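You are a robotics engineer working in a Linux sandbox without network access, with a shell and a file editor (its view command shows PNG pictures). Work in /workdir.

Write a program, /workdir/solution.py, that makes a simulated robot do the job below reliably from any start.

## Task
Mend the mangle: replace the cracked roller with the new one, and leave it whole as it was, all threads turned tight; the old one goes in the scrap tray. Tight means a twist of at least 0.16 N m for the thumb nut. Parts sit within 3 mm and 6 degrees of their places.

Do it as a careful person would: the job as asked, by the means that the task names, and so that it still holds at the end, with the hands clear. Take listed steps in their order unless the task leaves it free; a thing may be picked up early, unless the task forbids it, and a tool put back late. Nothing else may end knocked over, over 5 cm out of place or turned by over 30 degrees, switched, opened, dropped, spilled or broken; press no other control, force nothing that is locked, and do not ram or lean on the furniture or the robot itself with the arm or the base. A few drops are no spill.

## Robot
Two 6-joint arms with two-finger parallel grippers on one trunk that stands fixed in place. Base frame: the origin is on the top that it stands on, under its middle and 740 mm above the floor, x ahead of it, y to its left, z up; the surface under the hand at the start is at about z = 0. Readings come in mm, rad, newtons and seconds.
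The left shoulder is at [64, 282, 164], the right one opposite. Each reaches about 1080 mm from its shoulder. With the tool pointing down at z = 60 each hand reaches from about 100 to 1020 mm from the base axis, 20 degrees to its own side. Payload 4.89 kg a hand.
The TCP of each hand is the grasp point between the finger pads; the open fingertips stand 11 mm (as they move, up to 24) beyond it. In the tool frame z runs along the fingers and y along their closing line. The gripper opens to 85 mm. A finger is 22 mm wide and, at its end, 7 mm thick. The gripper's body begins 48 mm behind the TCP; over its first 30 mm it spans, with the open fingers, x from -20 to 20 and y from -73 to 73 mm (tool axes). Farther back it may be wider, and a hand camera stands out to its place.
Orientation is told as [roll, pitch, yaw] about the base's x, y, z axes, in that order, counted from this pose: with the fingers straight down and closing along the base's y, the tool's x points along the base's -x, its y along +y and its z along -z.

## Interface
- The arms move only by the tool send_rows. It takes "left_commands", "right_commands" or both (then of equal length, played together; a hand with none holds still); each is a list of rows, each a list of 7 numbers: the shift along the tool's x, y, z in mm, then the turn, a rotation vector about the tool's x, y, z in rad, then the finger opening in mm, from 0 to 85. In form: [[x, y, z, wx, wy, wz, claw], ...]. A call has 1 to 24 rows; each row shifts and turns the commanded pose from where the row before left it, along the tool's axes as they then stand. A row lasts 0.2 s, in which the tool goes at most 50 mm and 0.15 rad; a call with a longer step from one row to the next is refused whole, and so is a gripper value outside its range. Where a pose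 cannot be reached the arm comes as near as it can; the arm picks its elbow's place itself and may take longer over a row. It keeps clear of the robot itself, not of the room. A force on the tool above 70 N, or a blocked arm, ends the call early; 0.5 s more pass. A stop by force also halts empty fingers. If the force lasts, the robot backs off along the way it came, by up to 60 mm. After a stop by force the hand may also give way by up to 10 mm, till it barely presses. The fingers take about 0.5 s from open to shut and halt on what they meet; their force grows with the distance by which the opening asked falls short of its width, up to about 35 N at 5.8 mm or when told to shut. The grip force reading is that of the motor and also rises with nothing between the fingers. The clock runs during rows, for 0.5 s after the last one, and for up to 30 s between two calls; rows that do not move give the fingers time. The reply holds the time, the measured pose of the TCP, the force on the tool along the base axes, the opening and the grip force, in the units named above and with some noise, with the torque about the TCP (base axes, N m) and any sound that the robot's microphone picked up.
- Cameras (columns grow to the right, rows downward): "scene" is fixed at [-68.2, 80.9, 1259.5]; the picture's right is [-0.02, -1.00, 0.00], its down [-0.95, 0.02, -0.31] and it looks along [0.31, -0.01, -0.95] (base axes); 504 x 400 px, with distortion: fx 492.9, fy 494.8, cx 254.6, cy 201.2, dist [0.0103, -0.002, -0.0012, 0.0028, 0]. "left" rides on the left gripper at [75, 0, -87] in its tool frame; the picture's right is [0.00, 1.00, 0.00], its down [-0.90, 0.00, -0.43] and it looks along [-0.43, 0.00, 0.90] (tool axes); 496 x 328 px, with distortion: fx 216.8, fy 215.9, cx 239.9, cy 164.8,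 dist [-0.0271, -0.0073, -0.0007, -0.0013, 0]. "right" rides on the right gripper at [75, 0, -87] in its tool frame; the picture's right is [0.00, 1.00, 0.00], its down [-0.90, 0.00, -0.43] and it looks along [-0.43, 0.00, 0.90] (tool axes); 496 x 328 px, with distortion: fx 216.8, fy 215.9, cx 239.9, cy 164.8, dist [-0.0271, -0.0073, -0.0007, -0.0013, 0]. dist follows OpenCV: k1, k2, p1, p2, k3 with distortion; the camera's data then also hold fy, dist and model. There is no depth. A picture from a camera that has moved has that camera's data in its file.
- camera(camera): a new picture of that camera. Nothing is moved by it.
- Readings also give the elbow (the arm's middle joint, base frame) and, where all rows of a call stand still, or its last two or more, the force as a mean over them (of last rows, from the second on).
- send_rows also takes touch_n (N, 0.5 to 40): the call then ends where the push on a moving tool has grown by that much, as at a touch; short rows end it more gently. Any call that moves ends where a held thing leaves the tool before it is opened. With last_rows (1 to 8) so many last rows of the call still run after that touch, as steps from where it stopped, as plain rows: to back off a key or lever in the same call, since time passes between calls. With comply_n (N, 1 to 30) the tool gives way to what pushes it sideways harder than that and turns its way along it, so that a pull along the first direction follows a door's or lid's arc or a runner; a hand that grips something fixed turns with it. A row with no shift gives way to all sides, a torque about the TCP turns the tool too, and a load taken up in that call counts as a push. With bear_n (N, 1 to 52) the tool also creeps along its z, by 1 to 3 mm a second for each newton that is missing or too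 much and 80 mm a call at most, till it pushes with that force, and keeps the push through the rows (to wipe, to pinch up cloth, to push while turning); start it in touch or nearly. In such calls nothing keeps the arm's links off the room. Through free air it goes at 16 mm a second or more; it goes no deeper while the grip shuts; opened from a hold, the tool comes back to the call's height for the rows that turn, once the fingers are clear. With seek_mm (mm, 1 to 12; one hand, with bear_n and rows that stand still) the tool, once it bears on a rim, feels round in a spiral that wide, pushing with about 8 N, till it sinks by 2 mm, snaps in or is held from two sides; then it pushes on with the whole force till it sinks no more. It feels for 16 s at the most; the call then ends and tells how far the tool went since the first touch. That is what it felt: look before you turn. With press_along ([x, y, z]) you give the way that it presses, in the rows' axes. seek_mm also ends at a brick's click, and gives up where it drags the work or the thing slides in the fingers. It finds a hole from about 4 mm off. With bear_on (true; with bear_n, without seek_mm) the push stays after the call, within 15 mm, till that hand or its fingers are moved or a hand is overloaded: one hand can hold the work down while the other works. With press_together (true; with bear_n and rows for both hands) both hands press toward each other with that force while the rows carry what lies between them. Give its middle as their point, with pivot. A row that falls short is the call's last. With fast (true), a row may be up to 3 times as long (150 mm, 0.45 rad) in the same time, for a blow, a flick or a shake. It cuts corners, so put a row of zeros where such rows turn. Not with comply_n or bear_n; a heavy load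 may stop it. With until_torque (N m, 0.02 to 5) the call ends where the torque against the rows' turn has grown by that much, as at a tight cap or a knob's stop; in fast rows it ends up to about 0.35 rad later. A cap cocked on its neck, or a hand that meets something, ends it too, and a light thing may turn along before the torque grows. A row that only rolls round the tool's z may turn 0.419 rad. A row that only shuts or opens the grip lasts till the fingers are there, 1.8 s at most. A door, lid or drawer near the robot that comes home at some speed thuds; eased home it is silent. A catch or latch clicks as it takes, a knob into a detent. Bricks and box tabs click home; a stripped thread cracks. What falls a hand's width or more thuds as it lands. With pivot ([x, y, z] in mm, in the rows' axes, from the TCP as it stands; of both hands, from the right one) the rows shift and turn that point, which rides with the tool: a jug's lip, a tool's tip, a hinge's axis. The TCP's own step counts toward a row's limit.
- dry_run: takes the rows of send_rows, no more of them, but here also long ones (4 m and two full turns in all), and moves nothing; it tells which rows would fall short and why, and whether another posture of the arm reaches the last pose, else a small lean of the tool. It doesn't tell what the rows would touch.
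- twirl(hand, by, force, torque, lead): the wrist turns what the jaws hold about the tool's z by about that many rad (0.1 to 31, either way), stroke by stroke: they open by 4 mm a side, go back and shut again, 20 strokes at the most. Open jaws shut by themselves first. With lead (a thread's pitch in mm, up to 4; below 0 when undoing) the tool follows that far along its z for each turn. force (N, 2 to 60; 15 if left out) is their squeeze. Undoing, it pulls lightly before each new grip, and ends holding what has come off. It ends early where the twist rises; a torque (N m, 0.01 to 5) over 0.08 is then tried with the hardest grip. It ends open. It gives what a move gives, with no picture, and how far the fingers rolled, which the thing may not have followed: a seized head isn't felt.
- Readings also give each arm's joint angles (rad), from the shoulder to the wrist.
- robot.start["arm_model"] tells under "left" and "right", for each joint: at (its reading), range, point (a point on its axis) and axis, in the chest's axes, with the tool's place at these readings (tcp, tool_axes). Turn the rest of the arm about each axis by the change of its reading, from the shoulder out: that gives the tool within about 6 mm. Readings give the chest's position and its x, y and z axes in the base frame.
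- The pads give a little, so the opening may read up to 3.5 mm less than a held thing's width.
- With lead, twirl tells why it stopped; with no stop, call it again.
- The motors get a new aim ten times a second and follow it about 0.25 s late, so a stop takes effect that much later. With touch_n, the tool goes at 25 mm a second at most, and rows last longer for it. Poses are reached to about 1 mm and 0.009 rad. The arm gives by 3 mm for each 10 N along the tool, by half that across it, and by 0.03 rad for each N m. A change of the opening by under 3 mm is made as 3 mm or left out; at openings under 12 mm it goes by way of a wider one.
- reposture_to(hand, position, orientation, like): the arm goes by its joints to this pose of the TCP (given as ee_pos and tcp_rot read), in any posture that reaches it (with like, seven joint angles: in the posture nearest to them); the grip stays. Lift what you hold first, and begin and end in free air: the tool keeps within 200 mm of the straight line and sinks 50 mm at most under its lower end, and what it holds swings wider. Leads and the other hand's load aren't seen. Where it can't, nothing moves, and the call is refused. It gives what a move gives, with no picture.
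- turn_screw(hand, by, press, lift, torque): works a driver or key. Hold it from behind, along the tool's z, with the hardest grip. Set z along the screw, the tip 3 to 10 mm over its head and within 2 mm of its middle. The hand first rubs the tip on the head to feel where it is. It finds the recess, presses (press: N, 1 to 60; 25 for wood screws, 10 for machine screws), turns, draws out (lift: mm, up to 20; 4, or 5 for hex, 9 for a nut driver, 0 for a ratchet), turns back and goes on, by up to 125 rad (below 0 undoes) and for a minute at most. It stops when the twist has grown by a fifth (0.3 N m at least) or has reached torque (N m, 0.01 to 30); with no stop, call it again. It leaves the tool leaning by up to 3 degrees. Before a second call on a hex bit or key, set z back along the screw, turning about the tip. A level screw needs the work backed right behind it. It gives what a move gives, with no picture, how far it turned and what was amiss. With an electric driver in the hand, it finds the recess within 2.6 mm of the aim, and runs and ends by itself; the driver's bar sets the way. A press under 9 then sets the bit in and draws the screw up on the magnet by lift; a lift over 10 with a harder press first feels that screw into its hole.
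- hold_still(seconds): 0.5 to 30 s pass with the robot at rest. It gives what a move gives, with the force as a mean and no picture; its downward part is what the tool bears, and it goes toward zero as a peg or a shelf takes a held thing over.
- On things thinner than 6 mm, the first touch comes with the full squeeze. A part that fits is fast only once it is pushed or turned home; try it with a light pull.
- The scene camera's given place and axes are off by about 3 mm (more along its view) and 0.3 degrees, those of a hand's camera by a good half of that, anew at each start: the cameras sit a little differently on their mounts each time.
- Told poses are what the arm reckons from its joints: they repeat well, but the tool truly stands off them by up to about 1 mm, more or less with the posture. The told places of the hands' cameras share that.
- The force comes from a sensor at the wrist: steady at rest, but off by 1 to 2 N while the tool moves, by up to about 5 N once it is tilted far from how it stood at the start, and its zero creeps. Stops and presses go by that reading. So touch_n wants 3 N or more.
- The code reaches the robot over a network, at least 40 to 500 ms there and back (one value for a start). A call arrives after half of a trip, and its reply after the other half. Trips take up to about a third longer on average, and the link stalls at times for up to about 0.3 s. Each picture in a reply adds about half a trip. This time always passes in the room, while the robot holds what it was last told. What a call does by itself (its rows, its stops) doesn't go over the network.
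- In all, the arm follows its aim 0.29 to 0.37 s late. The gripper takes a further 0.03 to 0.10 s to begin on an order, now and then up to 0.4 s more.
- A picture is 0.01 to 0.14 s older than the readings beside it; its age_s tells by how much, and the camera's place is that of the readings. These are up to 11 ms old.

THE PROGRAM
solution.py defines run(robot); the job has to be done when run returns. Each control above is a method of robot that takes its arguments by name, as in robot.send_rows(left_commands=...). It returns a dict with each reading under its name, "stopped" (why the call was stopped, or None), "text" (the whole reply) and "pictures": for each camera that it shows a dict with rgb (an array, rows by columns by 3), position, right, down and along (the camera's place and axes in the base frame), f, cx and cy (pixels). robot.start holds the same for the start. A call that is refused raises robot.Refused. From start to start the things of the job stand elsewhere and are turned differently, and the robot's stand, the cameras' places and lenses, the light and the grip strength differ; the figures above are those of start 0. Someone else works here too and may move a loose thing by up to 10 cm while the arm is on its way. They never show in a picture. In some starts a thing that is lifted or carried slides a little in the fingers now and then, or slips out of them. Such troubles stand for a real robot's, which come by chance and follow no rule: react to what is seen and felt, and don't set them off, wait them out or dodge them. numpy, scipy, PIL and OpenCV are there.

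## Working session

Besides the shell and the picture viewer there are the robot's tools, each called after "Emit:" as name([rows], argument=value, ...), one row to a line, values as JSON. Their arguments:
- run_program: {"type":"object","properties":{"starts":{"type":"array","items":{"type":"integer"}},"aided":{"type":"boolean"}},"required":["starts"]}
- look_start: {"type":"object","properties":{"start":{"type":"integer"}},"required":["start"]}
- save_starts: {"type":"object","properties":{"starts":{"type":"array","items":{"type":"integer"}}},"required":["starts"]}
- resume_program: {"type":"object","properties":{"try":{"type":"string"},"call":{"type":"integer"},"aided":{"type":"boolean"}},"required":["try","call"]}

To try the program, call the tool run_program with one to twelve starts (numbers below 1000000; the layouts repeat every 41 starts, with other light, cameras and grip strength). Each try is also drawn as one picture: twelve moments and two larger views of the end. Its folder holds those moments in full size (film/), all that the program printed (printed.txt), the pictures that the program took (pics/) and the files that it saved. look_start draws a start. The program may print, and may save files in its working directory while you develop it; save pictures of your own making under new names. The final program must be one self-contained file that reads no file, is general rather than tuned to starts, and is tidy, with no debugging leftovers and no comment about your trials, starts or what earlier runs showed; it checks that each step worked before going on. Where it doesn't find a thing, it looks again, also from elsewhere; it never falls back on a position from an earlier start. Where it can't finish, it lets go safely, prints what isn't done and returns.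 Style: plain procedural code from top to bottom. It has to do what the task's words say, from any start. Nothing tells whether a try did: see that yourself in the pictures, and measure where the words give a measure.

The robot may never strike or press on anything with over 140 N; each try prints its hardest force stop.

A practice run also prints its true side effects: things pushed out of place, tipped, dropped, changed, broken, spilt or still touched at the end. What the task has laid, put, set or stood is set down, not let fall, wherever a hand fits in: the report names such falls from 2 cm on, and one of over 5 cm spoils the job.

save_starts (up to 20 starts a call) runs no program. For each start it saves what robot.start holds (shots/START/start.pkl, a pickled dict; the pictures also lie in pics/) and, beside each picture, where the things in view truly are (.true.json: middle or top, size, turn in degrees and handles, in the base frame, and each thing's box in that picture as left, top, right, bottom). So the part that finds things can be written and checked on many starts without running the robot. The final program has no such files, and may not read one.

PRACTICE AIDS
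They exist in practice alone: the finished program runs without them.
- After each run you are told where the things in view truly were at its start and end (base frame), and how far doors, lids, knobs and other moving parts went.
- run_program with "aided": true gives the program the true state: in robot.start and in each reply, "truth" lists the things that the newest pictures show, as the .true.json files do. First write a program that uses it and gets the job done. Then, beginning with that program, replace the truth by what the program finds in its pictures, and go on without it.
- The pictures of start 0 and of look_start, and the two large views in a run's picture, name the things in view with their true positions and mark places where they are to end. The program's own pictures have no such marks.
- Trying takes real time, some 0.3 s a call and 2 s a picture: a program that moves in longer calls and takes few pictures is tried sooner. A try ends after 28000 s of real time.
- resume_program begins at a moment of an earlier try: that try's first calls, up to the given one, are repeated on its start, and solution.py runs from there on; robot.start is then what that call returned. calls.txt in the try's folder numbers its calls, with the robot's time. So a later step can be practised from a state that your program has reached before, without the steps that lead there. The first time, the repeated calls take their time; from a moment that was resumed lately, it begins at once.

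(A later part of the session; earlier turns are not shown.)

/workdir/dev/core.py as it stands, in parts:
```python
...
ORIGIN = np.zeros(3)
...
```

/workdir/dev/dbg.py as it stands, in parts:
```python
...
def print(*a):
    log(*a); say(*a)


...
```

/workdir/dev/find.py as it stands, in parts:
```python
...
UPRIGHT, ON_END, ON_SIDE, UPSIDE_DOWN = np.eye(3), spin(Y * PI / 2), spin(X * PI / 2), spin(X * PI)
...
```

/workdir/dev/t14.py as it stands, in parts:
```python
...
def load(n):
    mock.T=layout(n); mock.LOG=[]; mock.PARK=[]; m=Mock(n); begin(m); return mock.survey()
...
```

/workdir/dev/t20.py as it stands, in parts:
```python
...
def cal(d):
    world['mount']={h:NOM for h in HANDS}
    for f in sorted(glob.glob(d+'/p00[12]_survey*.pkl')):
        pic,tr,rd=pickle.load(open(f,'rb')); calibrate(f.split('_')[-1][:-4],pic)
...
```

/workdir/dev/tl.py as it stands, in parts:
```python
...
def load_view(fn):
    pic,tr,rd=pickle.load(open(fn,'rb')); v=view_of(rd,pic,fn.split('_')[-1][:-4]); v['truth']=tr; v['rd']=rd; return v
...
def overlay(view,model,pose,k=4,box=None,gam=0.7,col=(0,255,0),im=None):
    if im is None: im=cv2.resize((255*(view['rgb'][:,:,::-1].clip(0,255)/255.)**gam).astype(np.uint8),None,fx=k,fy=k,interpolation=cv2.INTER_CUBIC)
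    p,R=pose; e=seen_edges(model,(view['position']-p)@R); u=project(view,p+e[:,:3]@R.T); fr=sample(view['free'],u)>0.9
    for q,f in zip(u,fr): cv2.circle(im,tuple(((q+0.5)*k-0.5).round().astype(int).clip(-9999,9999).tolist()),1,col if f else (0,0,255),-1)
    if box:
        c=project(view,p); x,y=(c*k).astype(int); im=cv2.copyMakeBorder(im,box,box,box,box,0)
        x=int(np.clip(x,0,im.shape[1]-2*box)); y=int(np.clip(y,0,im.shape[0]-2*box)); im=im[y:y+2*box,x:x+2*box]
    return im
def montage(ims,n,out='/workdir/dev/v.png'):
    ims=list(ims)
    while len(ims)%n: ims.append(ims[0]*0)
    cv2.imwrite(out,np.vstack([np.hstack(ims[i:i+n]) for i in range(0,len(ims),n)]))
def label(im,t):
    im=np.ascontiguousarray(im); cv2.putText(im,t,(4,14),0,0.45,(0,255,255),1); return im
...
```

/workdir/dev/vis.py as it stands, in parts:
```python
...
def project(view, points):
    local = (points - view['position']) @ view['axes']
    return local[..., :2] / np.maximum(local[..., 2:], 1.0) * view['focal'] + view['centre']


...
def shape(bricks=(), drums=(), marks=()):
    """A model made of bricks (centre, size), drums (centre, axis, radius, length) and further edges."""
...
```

```bash
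cd /workdir/runs && grep -h DROPPED 01[5-8]*/log.txt | cut -c1-120 | awk '{$1="";print}' | cut -c1-100 | sort | head -60; ls -d 01[5-8]* | wc -l; cat ../dev/mock.py
```

```text
 DROPPED the new roller r [502.2, -11.5, 266.1] [0.0, 0.002, -1.584] F[-0.4, -0.8, -0.1] T[0.1, -0.0
 DROPPED the right block r [330.0, 60.9, 314.7] [0.0, 0.002, 1.363] F[-0.8, -0.2, 0.2] T[0.02, -0.12
 DROPPED the right block r [558.9, 148.4, 265.0] [0.0, 0.009, 0.005] F[0.1, -0.2, -0.5] T[0.01, 0.03
 DROPPED the right nut r [297.7, -88.0, 289.8] [0.0, -0.004, -0.002] F[0.4, -0.4, -0.1] T[0.07, 0.06
 DROPPED the right nut r [298.1, -87.0, 268.3] [-0.002, 0.007, -0.002] F[-0.2, -0.5, -0.3] T[0.09, -
 DROPPED the yoke r [471.4, -60.2, 111.1] [0.003, 0.0, 1.576] F[-0.3, -0.1, 0.3] T[0.01, -0.02, 0.0]
 DROPPED the yoke r [589.5, 136.8, 99.0] [0.0, 0.002, 1.569] F[0.2, -0.5, 0.7] T[0.06, 0.01, -0.01] 
31
# offline planning test with a kinematic stand-in for the robot
import sys,os,json,glob,pickle,time
exec(''.join(open(f'/workdir/dev/{n}.py').read() for n in 'core vis mod find plan look job'.split()))
np.set_printoptions(suppress=True,linewidth=200,precision=0)
def layout(n):
    T={}
    for f in glob.glob(f'/workdir/shots/{n}/pics/*.true.json'):
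        for t in json.load(open(f))['things']: T.setdefault(t['name'],t)
    return T
class Mock:
    class Refused(Exception): pass
    def __init__(s,n):
        s.start=pickle.load(open(f'/workdir/shots/{n}/start.pkl','rb')); world['reply']=s.start
        s.pose={h:measured(h) for h in HANDS}; s.jaw={h:85 for h in HANDS}; s.rows=0; s.width=30
    def hold_still(s,seconds): pass
    def send_rows(s,**k):
        stopped=None
        for h in HANDS:
            rows=k.get(h+'_commands')
            if not rows: continue
            p,R=s.pose[h]
            for r in rows:
                assert np.linalg.norm(r[:3])<=50 and (np.linalg.norm(r[3:6])<=0.15 or (abs(r[3])+abs(r[4])<1e-9 and abs(r[5])<0.419)),r
                p,R=p+R@r[:3],R@spin(r[3:6]); s.rows+=1
            if k.get('touch_n') and world['load'] and p[2]<s.pose[h][0][2]-5: stopped='touch'; p=p+6*Z
            s.pose[h]=p,R; s.jaw[h]=rows[-1][6]
        out=dict(stopped=stopped,text='',t=s.rows*0.2)
        for h in HANDS:
            p,R=s.pose[h]; out[h+'_ee_pos']=p; out[h+'_tcp_rot']=Rotation.from_matrix(R@np.diag([-1.,1,-1])).as_euler('xyz')
            out[h+'_opening']=s.jaw[h] or s.width; out[h+'_wrist_force']=[0,0,0]
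        return out
def tp(t): return np.array(t['centre'],float),spin(Z*np.radians(t['yaw']))
def survey():
    y=T['yoke bar']['centre']; o=np.array([round((y[0]+2)/50)*50-1.7,round(y[1]/50)*50,0.])
    world['table']=np.array([[-100,o[1]-795],[o[0]+452,o[1]+795]])
    far, left = world['table'][1]
    world['room'] += [box((far + 50, 0, 500), UPRIGHT, (100, 3000, 1000)), box((0, left + 50, 500), UPRIGHT, (3000, 100, 1000))]
    if 'mangle leaflet' in T:
        c,R=tp(T['mangle leaflet']); R=R@spin(Z*PI/2); foot=c*(1,1,0)-R@(96,0,0); width=430
        world['room']+=[box(foot+R@(70,0,131),R@spin(Y*0.46),(8,width,296)),box(foot+R@(162,0,133),R,(64,width,266)),box(foot+R@(115,0,40),R,(150,width,80))]
    rods=[o+(0,s*ROD_V,0) for s in(-1,1)]; place_mangle(*rods,(-1,))
    rooms={hand:min(clearance(hand,on_mangle(0,v,260),tool_axes(0),46,stack(world['room'])) for v in(-ROD_V,0,ROD_V)) for hand in HANDS}
    world['main']=max(HANDS,key=lambda h:min(rooms[h],25)-(h=='left'))
    LOG.append(f"o {o[:2]} {world['main']} {rooms['right']:.0f}/{rooms['left']:.0f}")
    across, along = spin(Z * world['yaw']), spin(Z * (world['yaw'] + PI / 2))
    for side, word, rod in zip((-1, 1), ('right', 'left'), rods):
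        add_thing('nut', f'the {word} nut', (np.r_[rod[:2], LOOSE_NUT_Z], across))
        add_thing('block', f'the {word} block', (on_mangle(0, side * BLOCK_V, BLOCK_Z), along * (side, side, 1)))
    add_thing('yoke', 'the yoke', (on_mangle(0, 0, YOKE_Z), along))
    old = add_thing('old roller', 'the cracked roller', (on_mangle(0, 0, ROLLER_Z), along))
    world['tray'], new = add_thing('tray', 'the scrap tray'), add_thing('new roller', 'the new roller')
    world['tray'].update(pose=(o+(20,-345,15),UPRIGHT),at='table'); new.update(pose=tp(T['new roller']),at='table',seat=old['seat'])
    cr=add_thing('cradle','the cradle'); cr.update(pose=tp(T['roller cradle']) if 'roller cradle' in T else (o+(10,330,13),UPRIGHT),at='table')
    return {t['name']:t for t in world['things']}
def look(h): return {'x':1}
def find(t):
    t['at']=None; assert look_down_on(np.r_[t['pose'][0][:2],10],bearing(t['pose'][1][:,0])),'no viewpoint'; t['at']='table'; t['views']=[]
def find_tray(): assert look_down_on(world['tray']['pose'][0],bearing(world['tray']['pose'][1][:,1]),300),'no tray view'
def fit_thing(v,t,pose,*a): return pose,1
def check_hold(h): pass
def unscrew(n): go_to_nut(n,NUT_Z); move(world['main'],world['aim'][world['main']][0]+30*Z)
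def tighten(n): unscrew(n); return 0
def print(*a):
    if 'Stopped' in a[0] or 'could not' in a[0]: LOG.append('!!!! '+a[0][:100])
_plan,_route,_release=plan,route,release
def plan(t,goal,failed):
    t0=time.time(); g=_plan(t,goal,failed); dt=time.time()-t0
    if g:
        world['robot'].width=g['width']-0.7
        e=Rotation.from_matrix(g['R']@np.diag([-1.,1,-1])).as_euler('xyz',degrees=True)
        if t['kind']=='new roller' or failed or abs(e[:2]).max()>1 or dt>2 or VERB: LOG.append(f"[{t['name'][4:]}>{goal} {g['hand'][0]} e{e} off{g['offset']} j{g['jaw']:.0f} way{g['way'][-1]} {dt:.1f}s]")
    else: LOG.append(f"[{t['name'][4:]}>{goal} none {dt:.1f}s]")
    return g
def route(h,s,g,jaw):
    p=g[0]; t0=time.time(); r=_route(h,s,g,jaw); dt=time.time()-t0
    if r is None or len(r)>2 or dt>2: LOG.append(f"(route {h[0]} {world['aim'][h][0]}>{p} {r and len(r)} {dt:.1f}s)")
    return r
def release(h,at):
    t=world['load']['thing']; _release(h,at)
    if at=='table': PARK.append(f"{t['kind'][0]}{t['pose'][0][:2]-world['origin'][:2]}{'|' if abs(t['pose'][1][0,0])>0.7 else '-'}")
VERB=os.environ.get('V')
import builtins
if __name__=='__main__':
  for n in map(int,sys.argv[1:]):
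    T=layout(n); LOG=[]; PARK=[]; m=Mock(n); t0=time.time(); run(m)
    builtins.print(n,*LOG,'park',*PARK,f'rows {m.rows} {time.time()-t0:.0f}s',flush=True)
```

```bash
cd /workdir/dev && cat t20.py tl.py up.py | head -90; python3 - <<'E'
import glob,pickle,numpy as np
out=[]
for f in glob.glob('/workdir/runs/020*/p*.pkl'):
    pic,tr,rep=pickle.load(open(f,'rb'))
    p=np.array(pic['position']); a=np.array(pic['along'])
    d=np.array([20,0,60])-p; d/=np.linalg.norm(d)
    if d@a>0.72: out.append((np.linalg.norm(p-[20,0,60]),f,p.round(),a.round(2)))
out.sort(key=lambda x:x[0])
for o in out[:25]: print(o)
E
```

```text
import os,re; os.environ['SRC']='core vis mod find plan look'
exec(open('tl.py').read())
world['table']=np.array([[128,-1000],[800,1000.]])
def cal(d):
    world['mount']={h:NOM for h in HANDS}
    for f in sorted(glob.glob(d+'/p00[12]_survey*.pkl')):
        pic,tr,rd=pickle.load(open(f,'rb')); calibrate(f.split('_')[-1][:-4],pic)
if __name__=='__main__':
 th=KINDS['nut']
 for d in sorted(glob.glob('/workdir/runs/018*')):
    cal(d); L=open(d+'/log.txt').read().split('\n'); last=None
    for l in L:
        m=re.search(r'sight p(\d+) the \w+ nut',l)
        if m: last=int(m[1])
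        m=re.search(r'take p(\d+) True \[',l)
        if m and last and int(m[1])==last+1:
            a,b=[load_view(glob.glob(f'{d}/p{k:03d}*.pkl')[0]) for k in (last,last+1)]
            t=tnear(b,'thumb nut'); c=np.array(t['centre'],float); out=[]
            if t['tilt']<45: H=[(c*(1,1,0)+8*Z,R) for R in (UPRIGHT,UPSIDE_DOWN)]
            else:
                r=[x for x in search(b,th,(),c,30) if abs(x[1][1][2,2])<0.5][0][1]; H=[r,(r[0],spin(PI*Z)@r[1])]
            for vs in ([a],[b],[a,b]):
                fs=[fit_thing(vs,th,h,6,0,0.3) for h in H]
                if t['tilt']>45: fs.sort(key=lambda f:np.linalg.norm(f[0][0]-c))
                out.append(f"{fs[0][1]:.2f}/{fs[1][1]:.2f}"+(f"({np.linalg.norm(fs[0][0][0]-c):.1f},{np.linalg.norm(fs[1][0][0]-c):.1f})" if t['tilt']>45 else ''))
            print(d[-7:],last,t['tilt'],*out)
# test helpers
import sys,glob,pickle,os,time
src=''.join(open(f'/workdir/dev/{n}.py').read() for n in os.environ.get('SRC','core vis mod').split())
exec(src)
np.set_printoptions(suppress=True,linewidth=200,precision=2)
def nominal_from(s,h):
    world['reply']=s; p,R=measured(h); pic=s['pictures'][h]
    return R.T@(pic['position']-p), R.T@np.column_stack([pic['right'],pic['down'],pic['along']])
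NOM=(np.array([75,0,-87.]),Rotation.from_euler('xyz',[-25.49,0,90],degrees=True).as_matrix())
def view_of(rd,pic,h):
    world['reply']=rd; v=make_view(pic,h,measured(h),reading(h,'opening')); v['tool']=measured(h); return v
def load_view(fn):
    pic,tr,rd=pickle.load(open(fn,'rb')); v=view_of(rd,pic,fn.split('_')[-1][:-4]); v['truth']=tr; v['rd']=rd; return v
def setup(n):
    s=pickle.load(open(f'/workdir/shots/{n}/start.pkl','rb'))
    world['mount']={h:NOM for h in ('left','right')}
    return s
def overlay(view,model,pose,k=4,box=None,gam=0.7,col=(0,255,0),im=None):
    if im is None: im=cv2.resize((255*(view['rgb'][:,:,::-1].clip(0,255)/255.)**gam).astype(np.uint8),None,fx=k,fy=k,interpolation=cv2.INTER_CUBIC)
    p,R=pose; e=seen_edges(model,(view['position']-p)@R); u=project(view,p+e[:,:3]@R.T); fr=sample(view['free'],u)>0.9
    for q,f in zip(u,fr): cv2.circle(im,tuple(((q+0.5)*k-0.5).round().astype(int).clip(-9999,9999).tolist()),1,col if f else (0,0,255),-1)
    if box:
        c=project(view,p); x,y=(c*k).astype(int); im=cv2.copyMakeBorder(im,box,box,box,box,0)
        x=int(np.clip(x,0,im.shape[1]-2*box)); y=int(np.clip(y,0,im.shape[0]-2*box)); im=im[y:y+2*box,x:x+2*box]
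    return im
def montage(ims,n,out='/workdir/dev/v.png'):
    ims=list(ims)
    while len(ims)%n: ims.append(ims[0]*0)
    cv2.imwrite(out,np.vstack([np.hstack(ims[i:i+n]) for i in range(0,len(ims),n)]))
def label(im,t):
    im=np.ascontiguousarray(im); cv2.putText(im,t,(4,14),0,0.45,(0,255,255),1); return im
def setup_cal(n):
    s=setup(n%41)
    for h in ('left','right'): calibrate(h,s['pictures'][h])
    return s
def tpose(t): return np.array(t['centre'],float),spin(Z*np.radians(t['yaw']))
def tnear(v,name,p=None):
    p=v['tool'][0] if p is None else p
    c=[t for t in v['truth'] if t['name']==name]; return min(c,key=lambda t:np.linalg.norm(np.array(t['centre'])-p)) if c else None
import sys,pickle,cv2,numpy as np
out=sys.argv[1]; k=float(sys.argv[2]); ims=[]
for f in sys.argv[3:]:
    if f.endswith('.pkl'):
        p=pickle.load(open(f,'rb')); p=p[0] if isinstance(p,tuple) else p
        im=p['rgb'][:,:,::-1]
    else: im=cv2.imread(f)
    im=cv2.resize(im[::-1,::-1],None,fx=k,fy=k,interpolation=cv2.INTER_CUBIC)
    cv2.putText(im,f.split('/')[-1],(5,20),0,0.6,(0,255,255),1)
    ims.append(im)
n=max(1,int(2000//ims[0].shape[1])); n=min(n,len(ims))
while len(ims)%n: ims.append(ims[0]*0)
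cv2.imwrite(out,np.vstack([np.hstack(ims[i:i+n]) for i in range(0,len(ims),n)]))
(np.float64(222.84649425108756), '/workdir/runs/020_start8/p021_take_right.pkl', array([  68., -195.,  157.]), array([ 0.08,  0.43, -0.9 ]))
(np.float64(243.32007726449538), '/workdir/runs/020_start18/p043_take_right.pkl', array([  97., -209.,  158.]), array([-0.02,  0.43, -0.9 ]))
(np.float64(302.1265132357635), '/workdir/runs/020_start6/p065_examine_right.pkl', array([ -22., -196.,  286.]), array([ 0.42,  0.1 , -0.9 ]))
(np.float64(302.1681981943169), '/workdir/runs/020_start18/p042_examine_right.pkl', array([  54., -197.,  287.]), array([ 0.21,  0.38, -0.9 ]))
(np.float64(308.7131516472857), '/workdir/runs/020_start3/p022_examine_right.pkl', array([ 100., -194.,  287.]), array([ 0.35,  0.25, -0.9 ]))
(np.float64(342.779418868753), '/workdir/runs/020_start15/p044_examine_right.pkl', array([ 225., -156.,  286.]), array([-0.34,  0.27, -0.9 ]))
(np.float64(345.6938529971281), '/workdir/runs/020_start6/p052_examine_right.pkl', array([  52., -252.,  294.]), array([ 0.03,  0.43, -0.9 ]))
(np.float64(349.1458434522743), '/workdir/runs/020_start8/p019_trace_right.pkl', array([ 51., -35., 406.]), array([ 0.3 , -0.31, -0.9 ]))
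(np.float64(349.28957900286696), '/workdir/runs/020_start8/p017_trace_right.pkl', array([ 51., -36., 406.]), array([ 0.31, -0.3 , -0.9 ]))
(np.float64(352.8985973335683), '/workdir/runs/020_start3/p032_trace_right.pkl', array([ 69.,  50., 406.]), array([ 0.43, -0.  , -0.9 ]))
(np.float64(353.16773635200593), '/workdir/runs/020_start3/p030_trace_right.pkl', array([ 69.,  48., 406.]), array([ 0.43,  0.  , -0.9 ]))
(np.float64(353.22110639088373), '/workdir/runs/020_start3/p031_trace_right.pkl', array([ 70.,  49., 406.]), array([ 0.43,  0.  , -0.9 ]))
(np.float64(353.3187512714263), '/workdir/runs/020_start3/p029_trace_right.pkl', array([ 70.,  49., 406.]), array([ 0.43, -0.  , -0.9 ]))
(np.float64(360.60704374706825), '/workdir/runs/020_start15/p057_examine_right.pkl', array([281.,  73., 298.]), array([-0.38, -0.19, -0.9 ]))
(np.float64(363.3771319166907), '/workdir/runs/020_start10/p023_trace_right.pkl', array([  18., -111.,  406.]), array([ 0.3 , -0.31, -0.9 ]))
(np.float64(370.2119663111931), '/workdir/runs/020_start15/p045_examine_right.pkl', array([312.,  -8., 287.]), array([-0.43, -0.04, -0.9 ]))
(np.float64(370.48315751191717), '/workdir/runs/020_start12/p021_trace_right.pkl', array([146.,  35., 407.]), array([ 0.31, -0.3 , -0.9 ]))
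(np.float64(370.92937333136615), '/workdir/runs/020_start12/p019_trace_right.pkl', array([146.,  35., 407.]), array([ 0.3, -0.3, -0.9]))
(np.float64(375.1547147511277), '/workdir/runs/020_start8/p016_trace_right.pkl', array([  50., -142.,  406.]), array([ 0.31,  0.31, -0.9 ]))
(np.float64(375.39693658845965), '/workdir/runs/020_start12/p020_trace_right.pkl', array([146., -71., 406.]), array([ 0.31,  0.31, -0.9 ]))
(np.float64(375.67738819364683), '/workdir/runs/020_start8/p018_trace_right.pkl', array([  51., -142.,  407.]), array([ 0.3,  0.3, -0.9]))
(np.float64(376.1861374373064), '/workdir/runs/020_start12/p018_trace_right.pkl', array([146., -70., 407.]), array([ 0.3,  0.3, -0.9]))
(np.float64(377.4309075844214), '/workdir/runs/020_start15/p039_examine_right.pkl', array([321., -28., 286.]), array([-0.43, -0.05, -0.9 ]))
(np.float64(377.89683777454394), '/workdir/runs/020_start10/p022_trace_right.pkl', array([ 124., -111.,  406.]), array([-0.31, -0.3 , -0.9 ]))
(np.float64(378.524820850628), '/workdir/runs/020_start10/p020_trace_right.pkl', array([ 123., -112.,  407.]), array([-0.3 , -0.3 , -0.91]))
```

```bash
cd /workdir/dev && cat > t24.py <<'E'
exec(open('t20.py').read().split("if __name__")[0])
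ims=[]
for f in ['020_start6/p065_examine_right','020_start18/p042_examine_right','020_start15/p044_examine_right','020_start8/p019_trace_right','020_start15/p045_examine_right','020_start15/p057_examine_right']:
    d='/workdir/runs/'+f.split('/')[0]; cal(d); v=load_view('/workdir/runs/'+f+'.pkl')
    im=None
    for m,col in ((shape(drums=[(Z*50,Z,45,100)]),(0,255,0)),(shape(bricks=[((-15,0,60),(230,120,120))]),(255,0,255))):
        im=overlay(v,m,(ORIGIN,UPRIGHT),k=1.3,gam=0.55,col=col,im=im) if im is None else overlay(v,m,(ORIGIN,UPRIGHT),k=1.3,col=col,im=im)
    ims.append(label(im,f))
montage(ims,3)
E
python3 t24.py
```

```text
(no output)
```

View /workdir/dev/v.png

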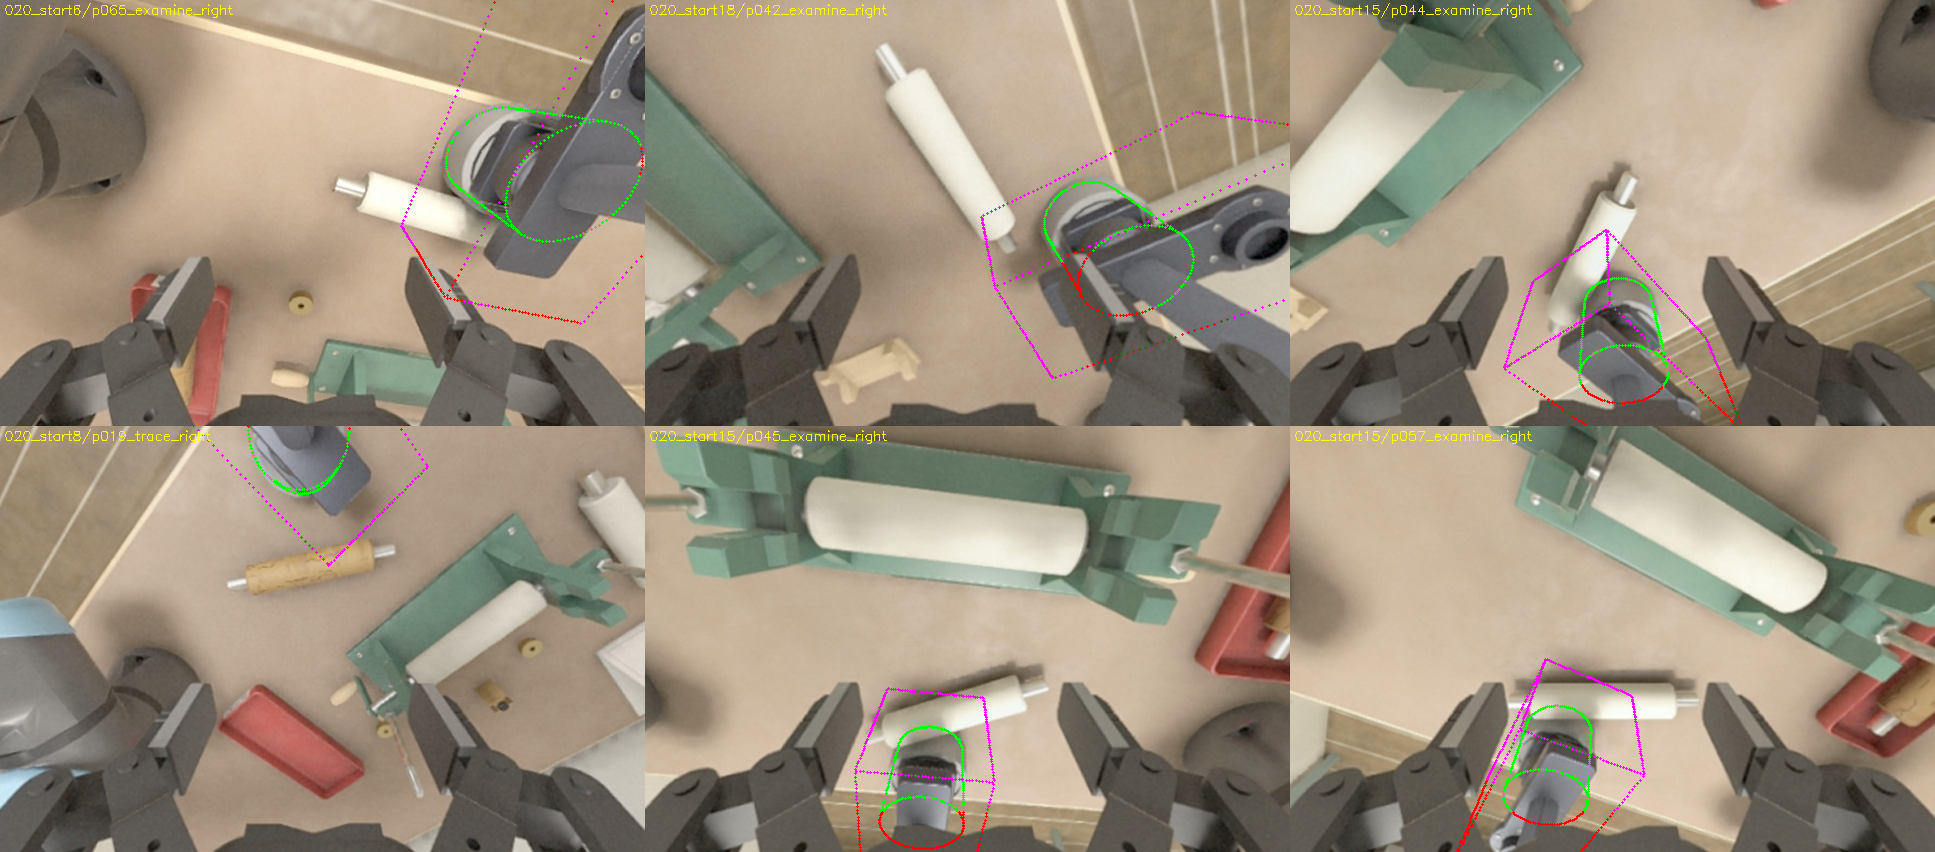

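```bash
cd /workdir/dev && cat > t24.py <<'E'
exec(open('t20.py').read().split("if __name__")[0])
def V(f):
    cal('/workdir/runs/'+f.split('/')[0]); return load_view('/workdir/runs/'+f+'.pkl')
a,b,c=V('020_start6/p065_examine_right'),V('020_start8/p019_trace_right'),V('020_start15/p044_examine_right')
def tri(*obs):
    A=np.zeros((3,3));B=np.zeros(3)
    for v,px in obs:
        d=v['axes']@np.r_[(np.array(px)/1.3-v['centre'])/v['focal'],1]; d/=np.linalg.norm(d); M=np.eye(3)-np.outer(d,d); A+=M;B+=M@v['position']
    p=np.linalg.solve(A,B); return p,[ (project(v,p)*1.3-px).round(1) for v,px in obs]
print(tri((a,(490,258)),(b,(335,87)),(c,(300,318))))
print(tri((a,(555,277)),(b,(370,52)),(c,(268,345))))
ims=[]
M=shape(drums=[(Z*35,Z,45,70)],bricks=[((-35,0,75),(190,64,30))])
for f in ['020_start6/p065_examine_right','020_start18/p042_examine_right','020_start15/p044_examine_right','020_start8/p019_trace_right','020_start15/p045_examine_right','020_start15/p057_examine_right']:
    v=V(f); ims.append(label(overlay(v,M,(ORIGIN+40*Z*0,UPRIGHT),k=3,gam=0.5,box=300),f))
montage(ims,3)
E
python3 t24.py
```

```text
(array([ 73.29, -19.56,  91.23]), [array([-1.5, -0.1]), array([ 2.1, -0.7]), array([1.9, 0.7])])
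(array([ 72.39,  23.61, 103.1 ]), [array([-9.5, -1.8]), array([ 1.2, -1.8]), array([-1. ,  5.2])])
```

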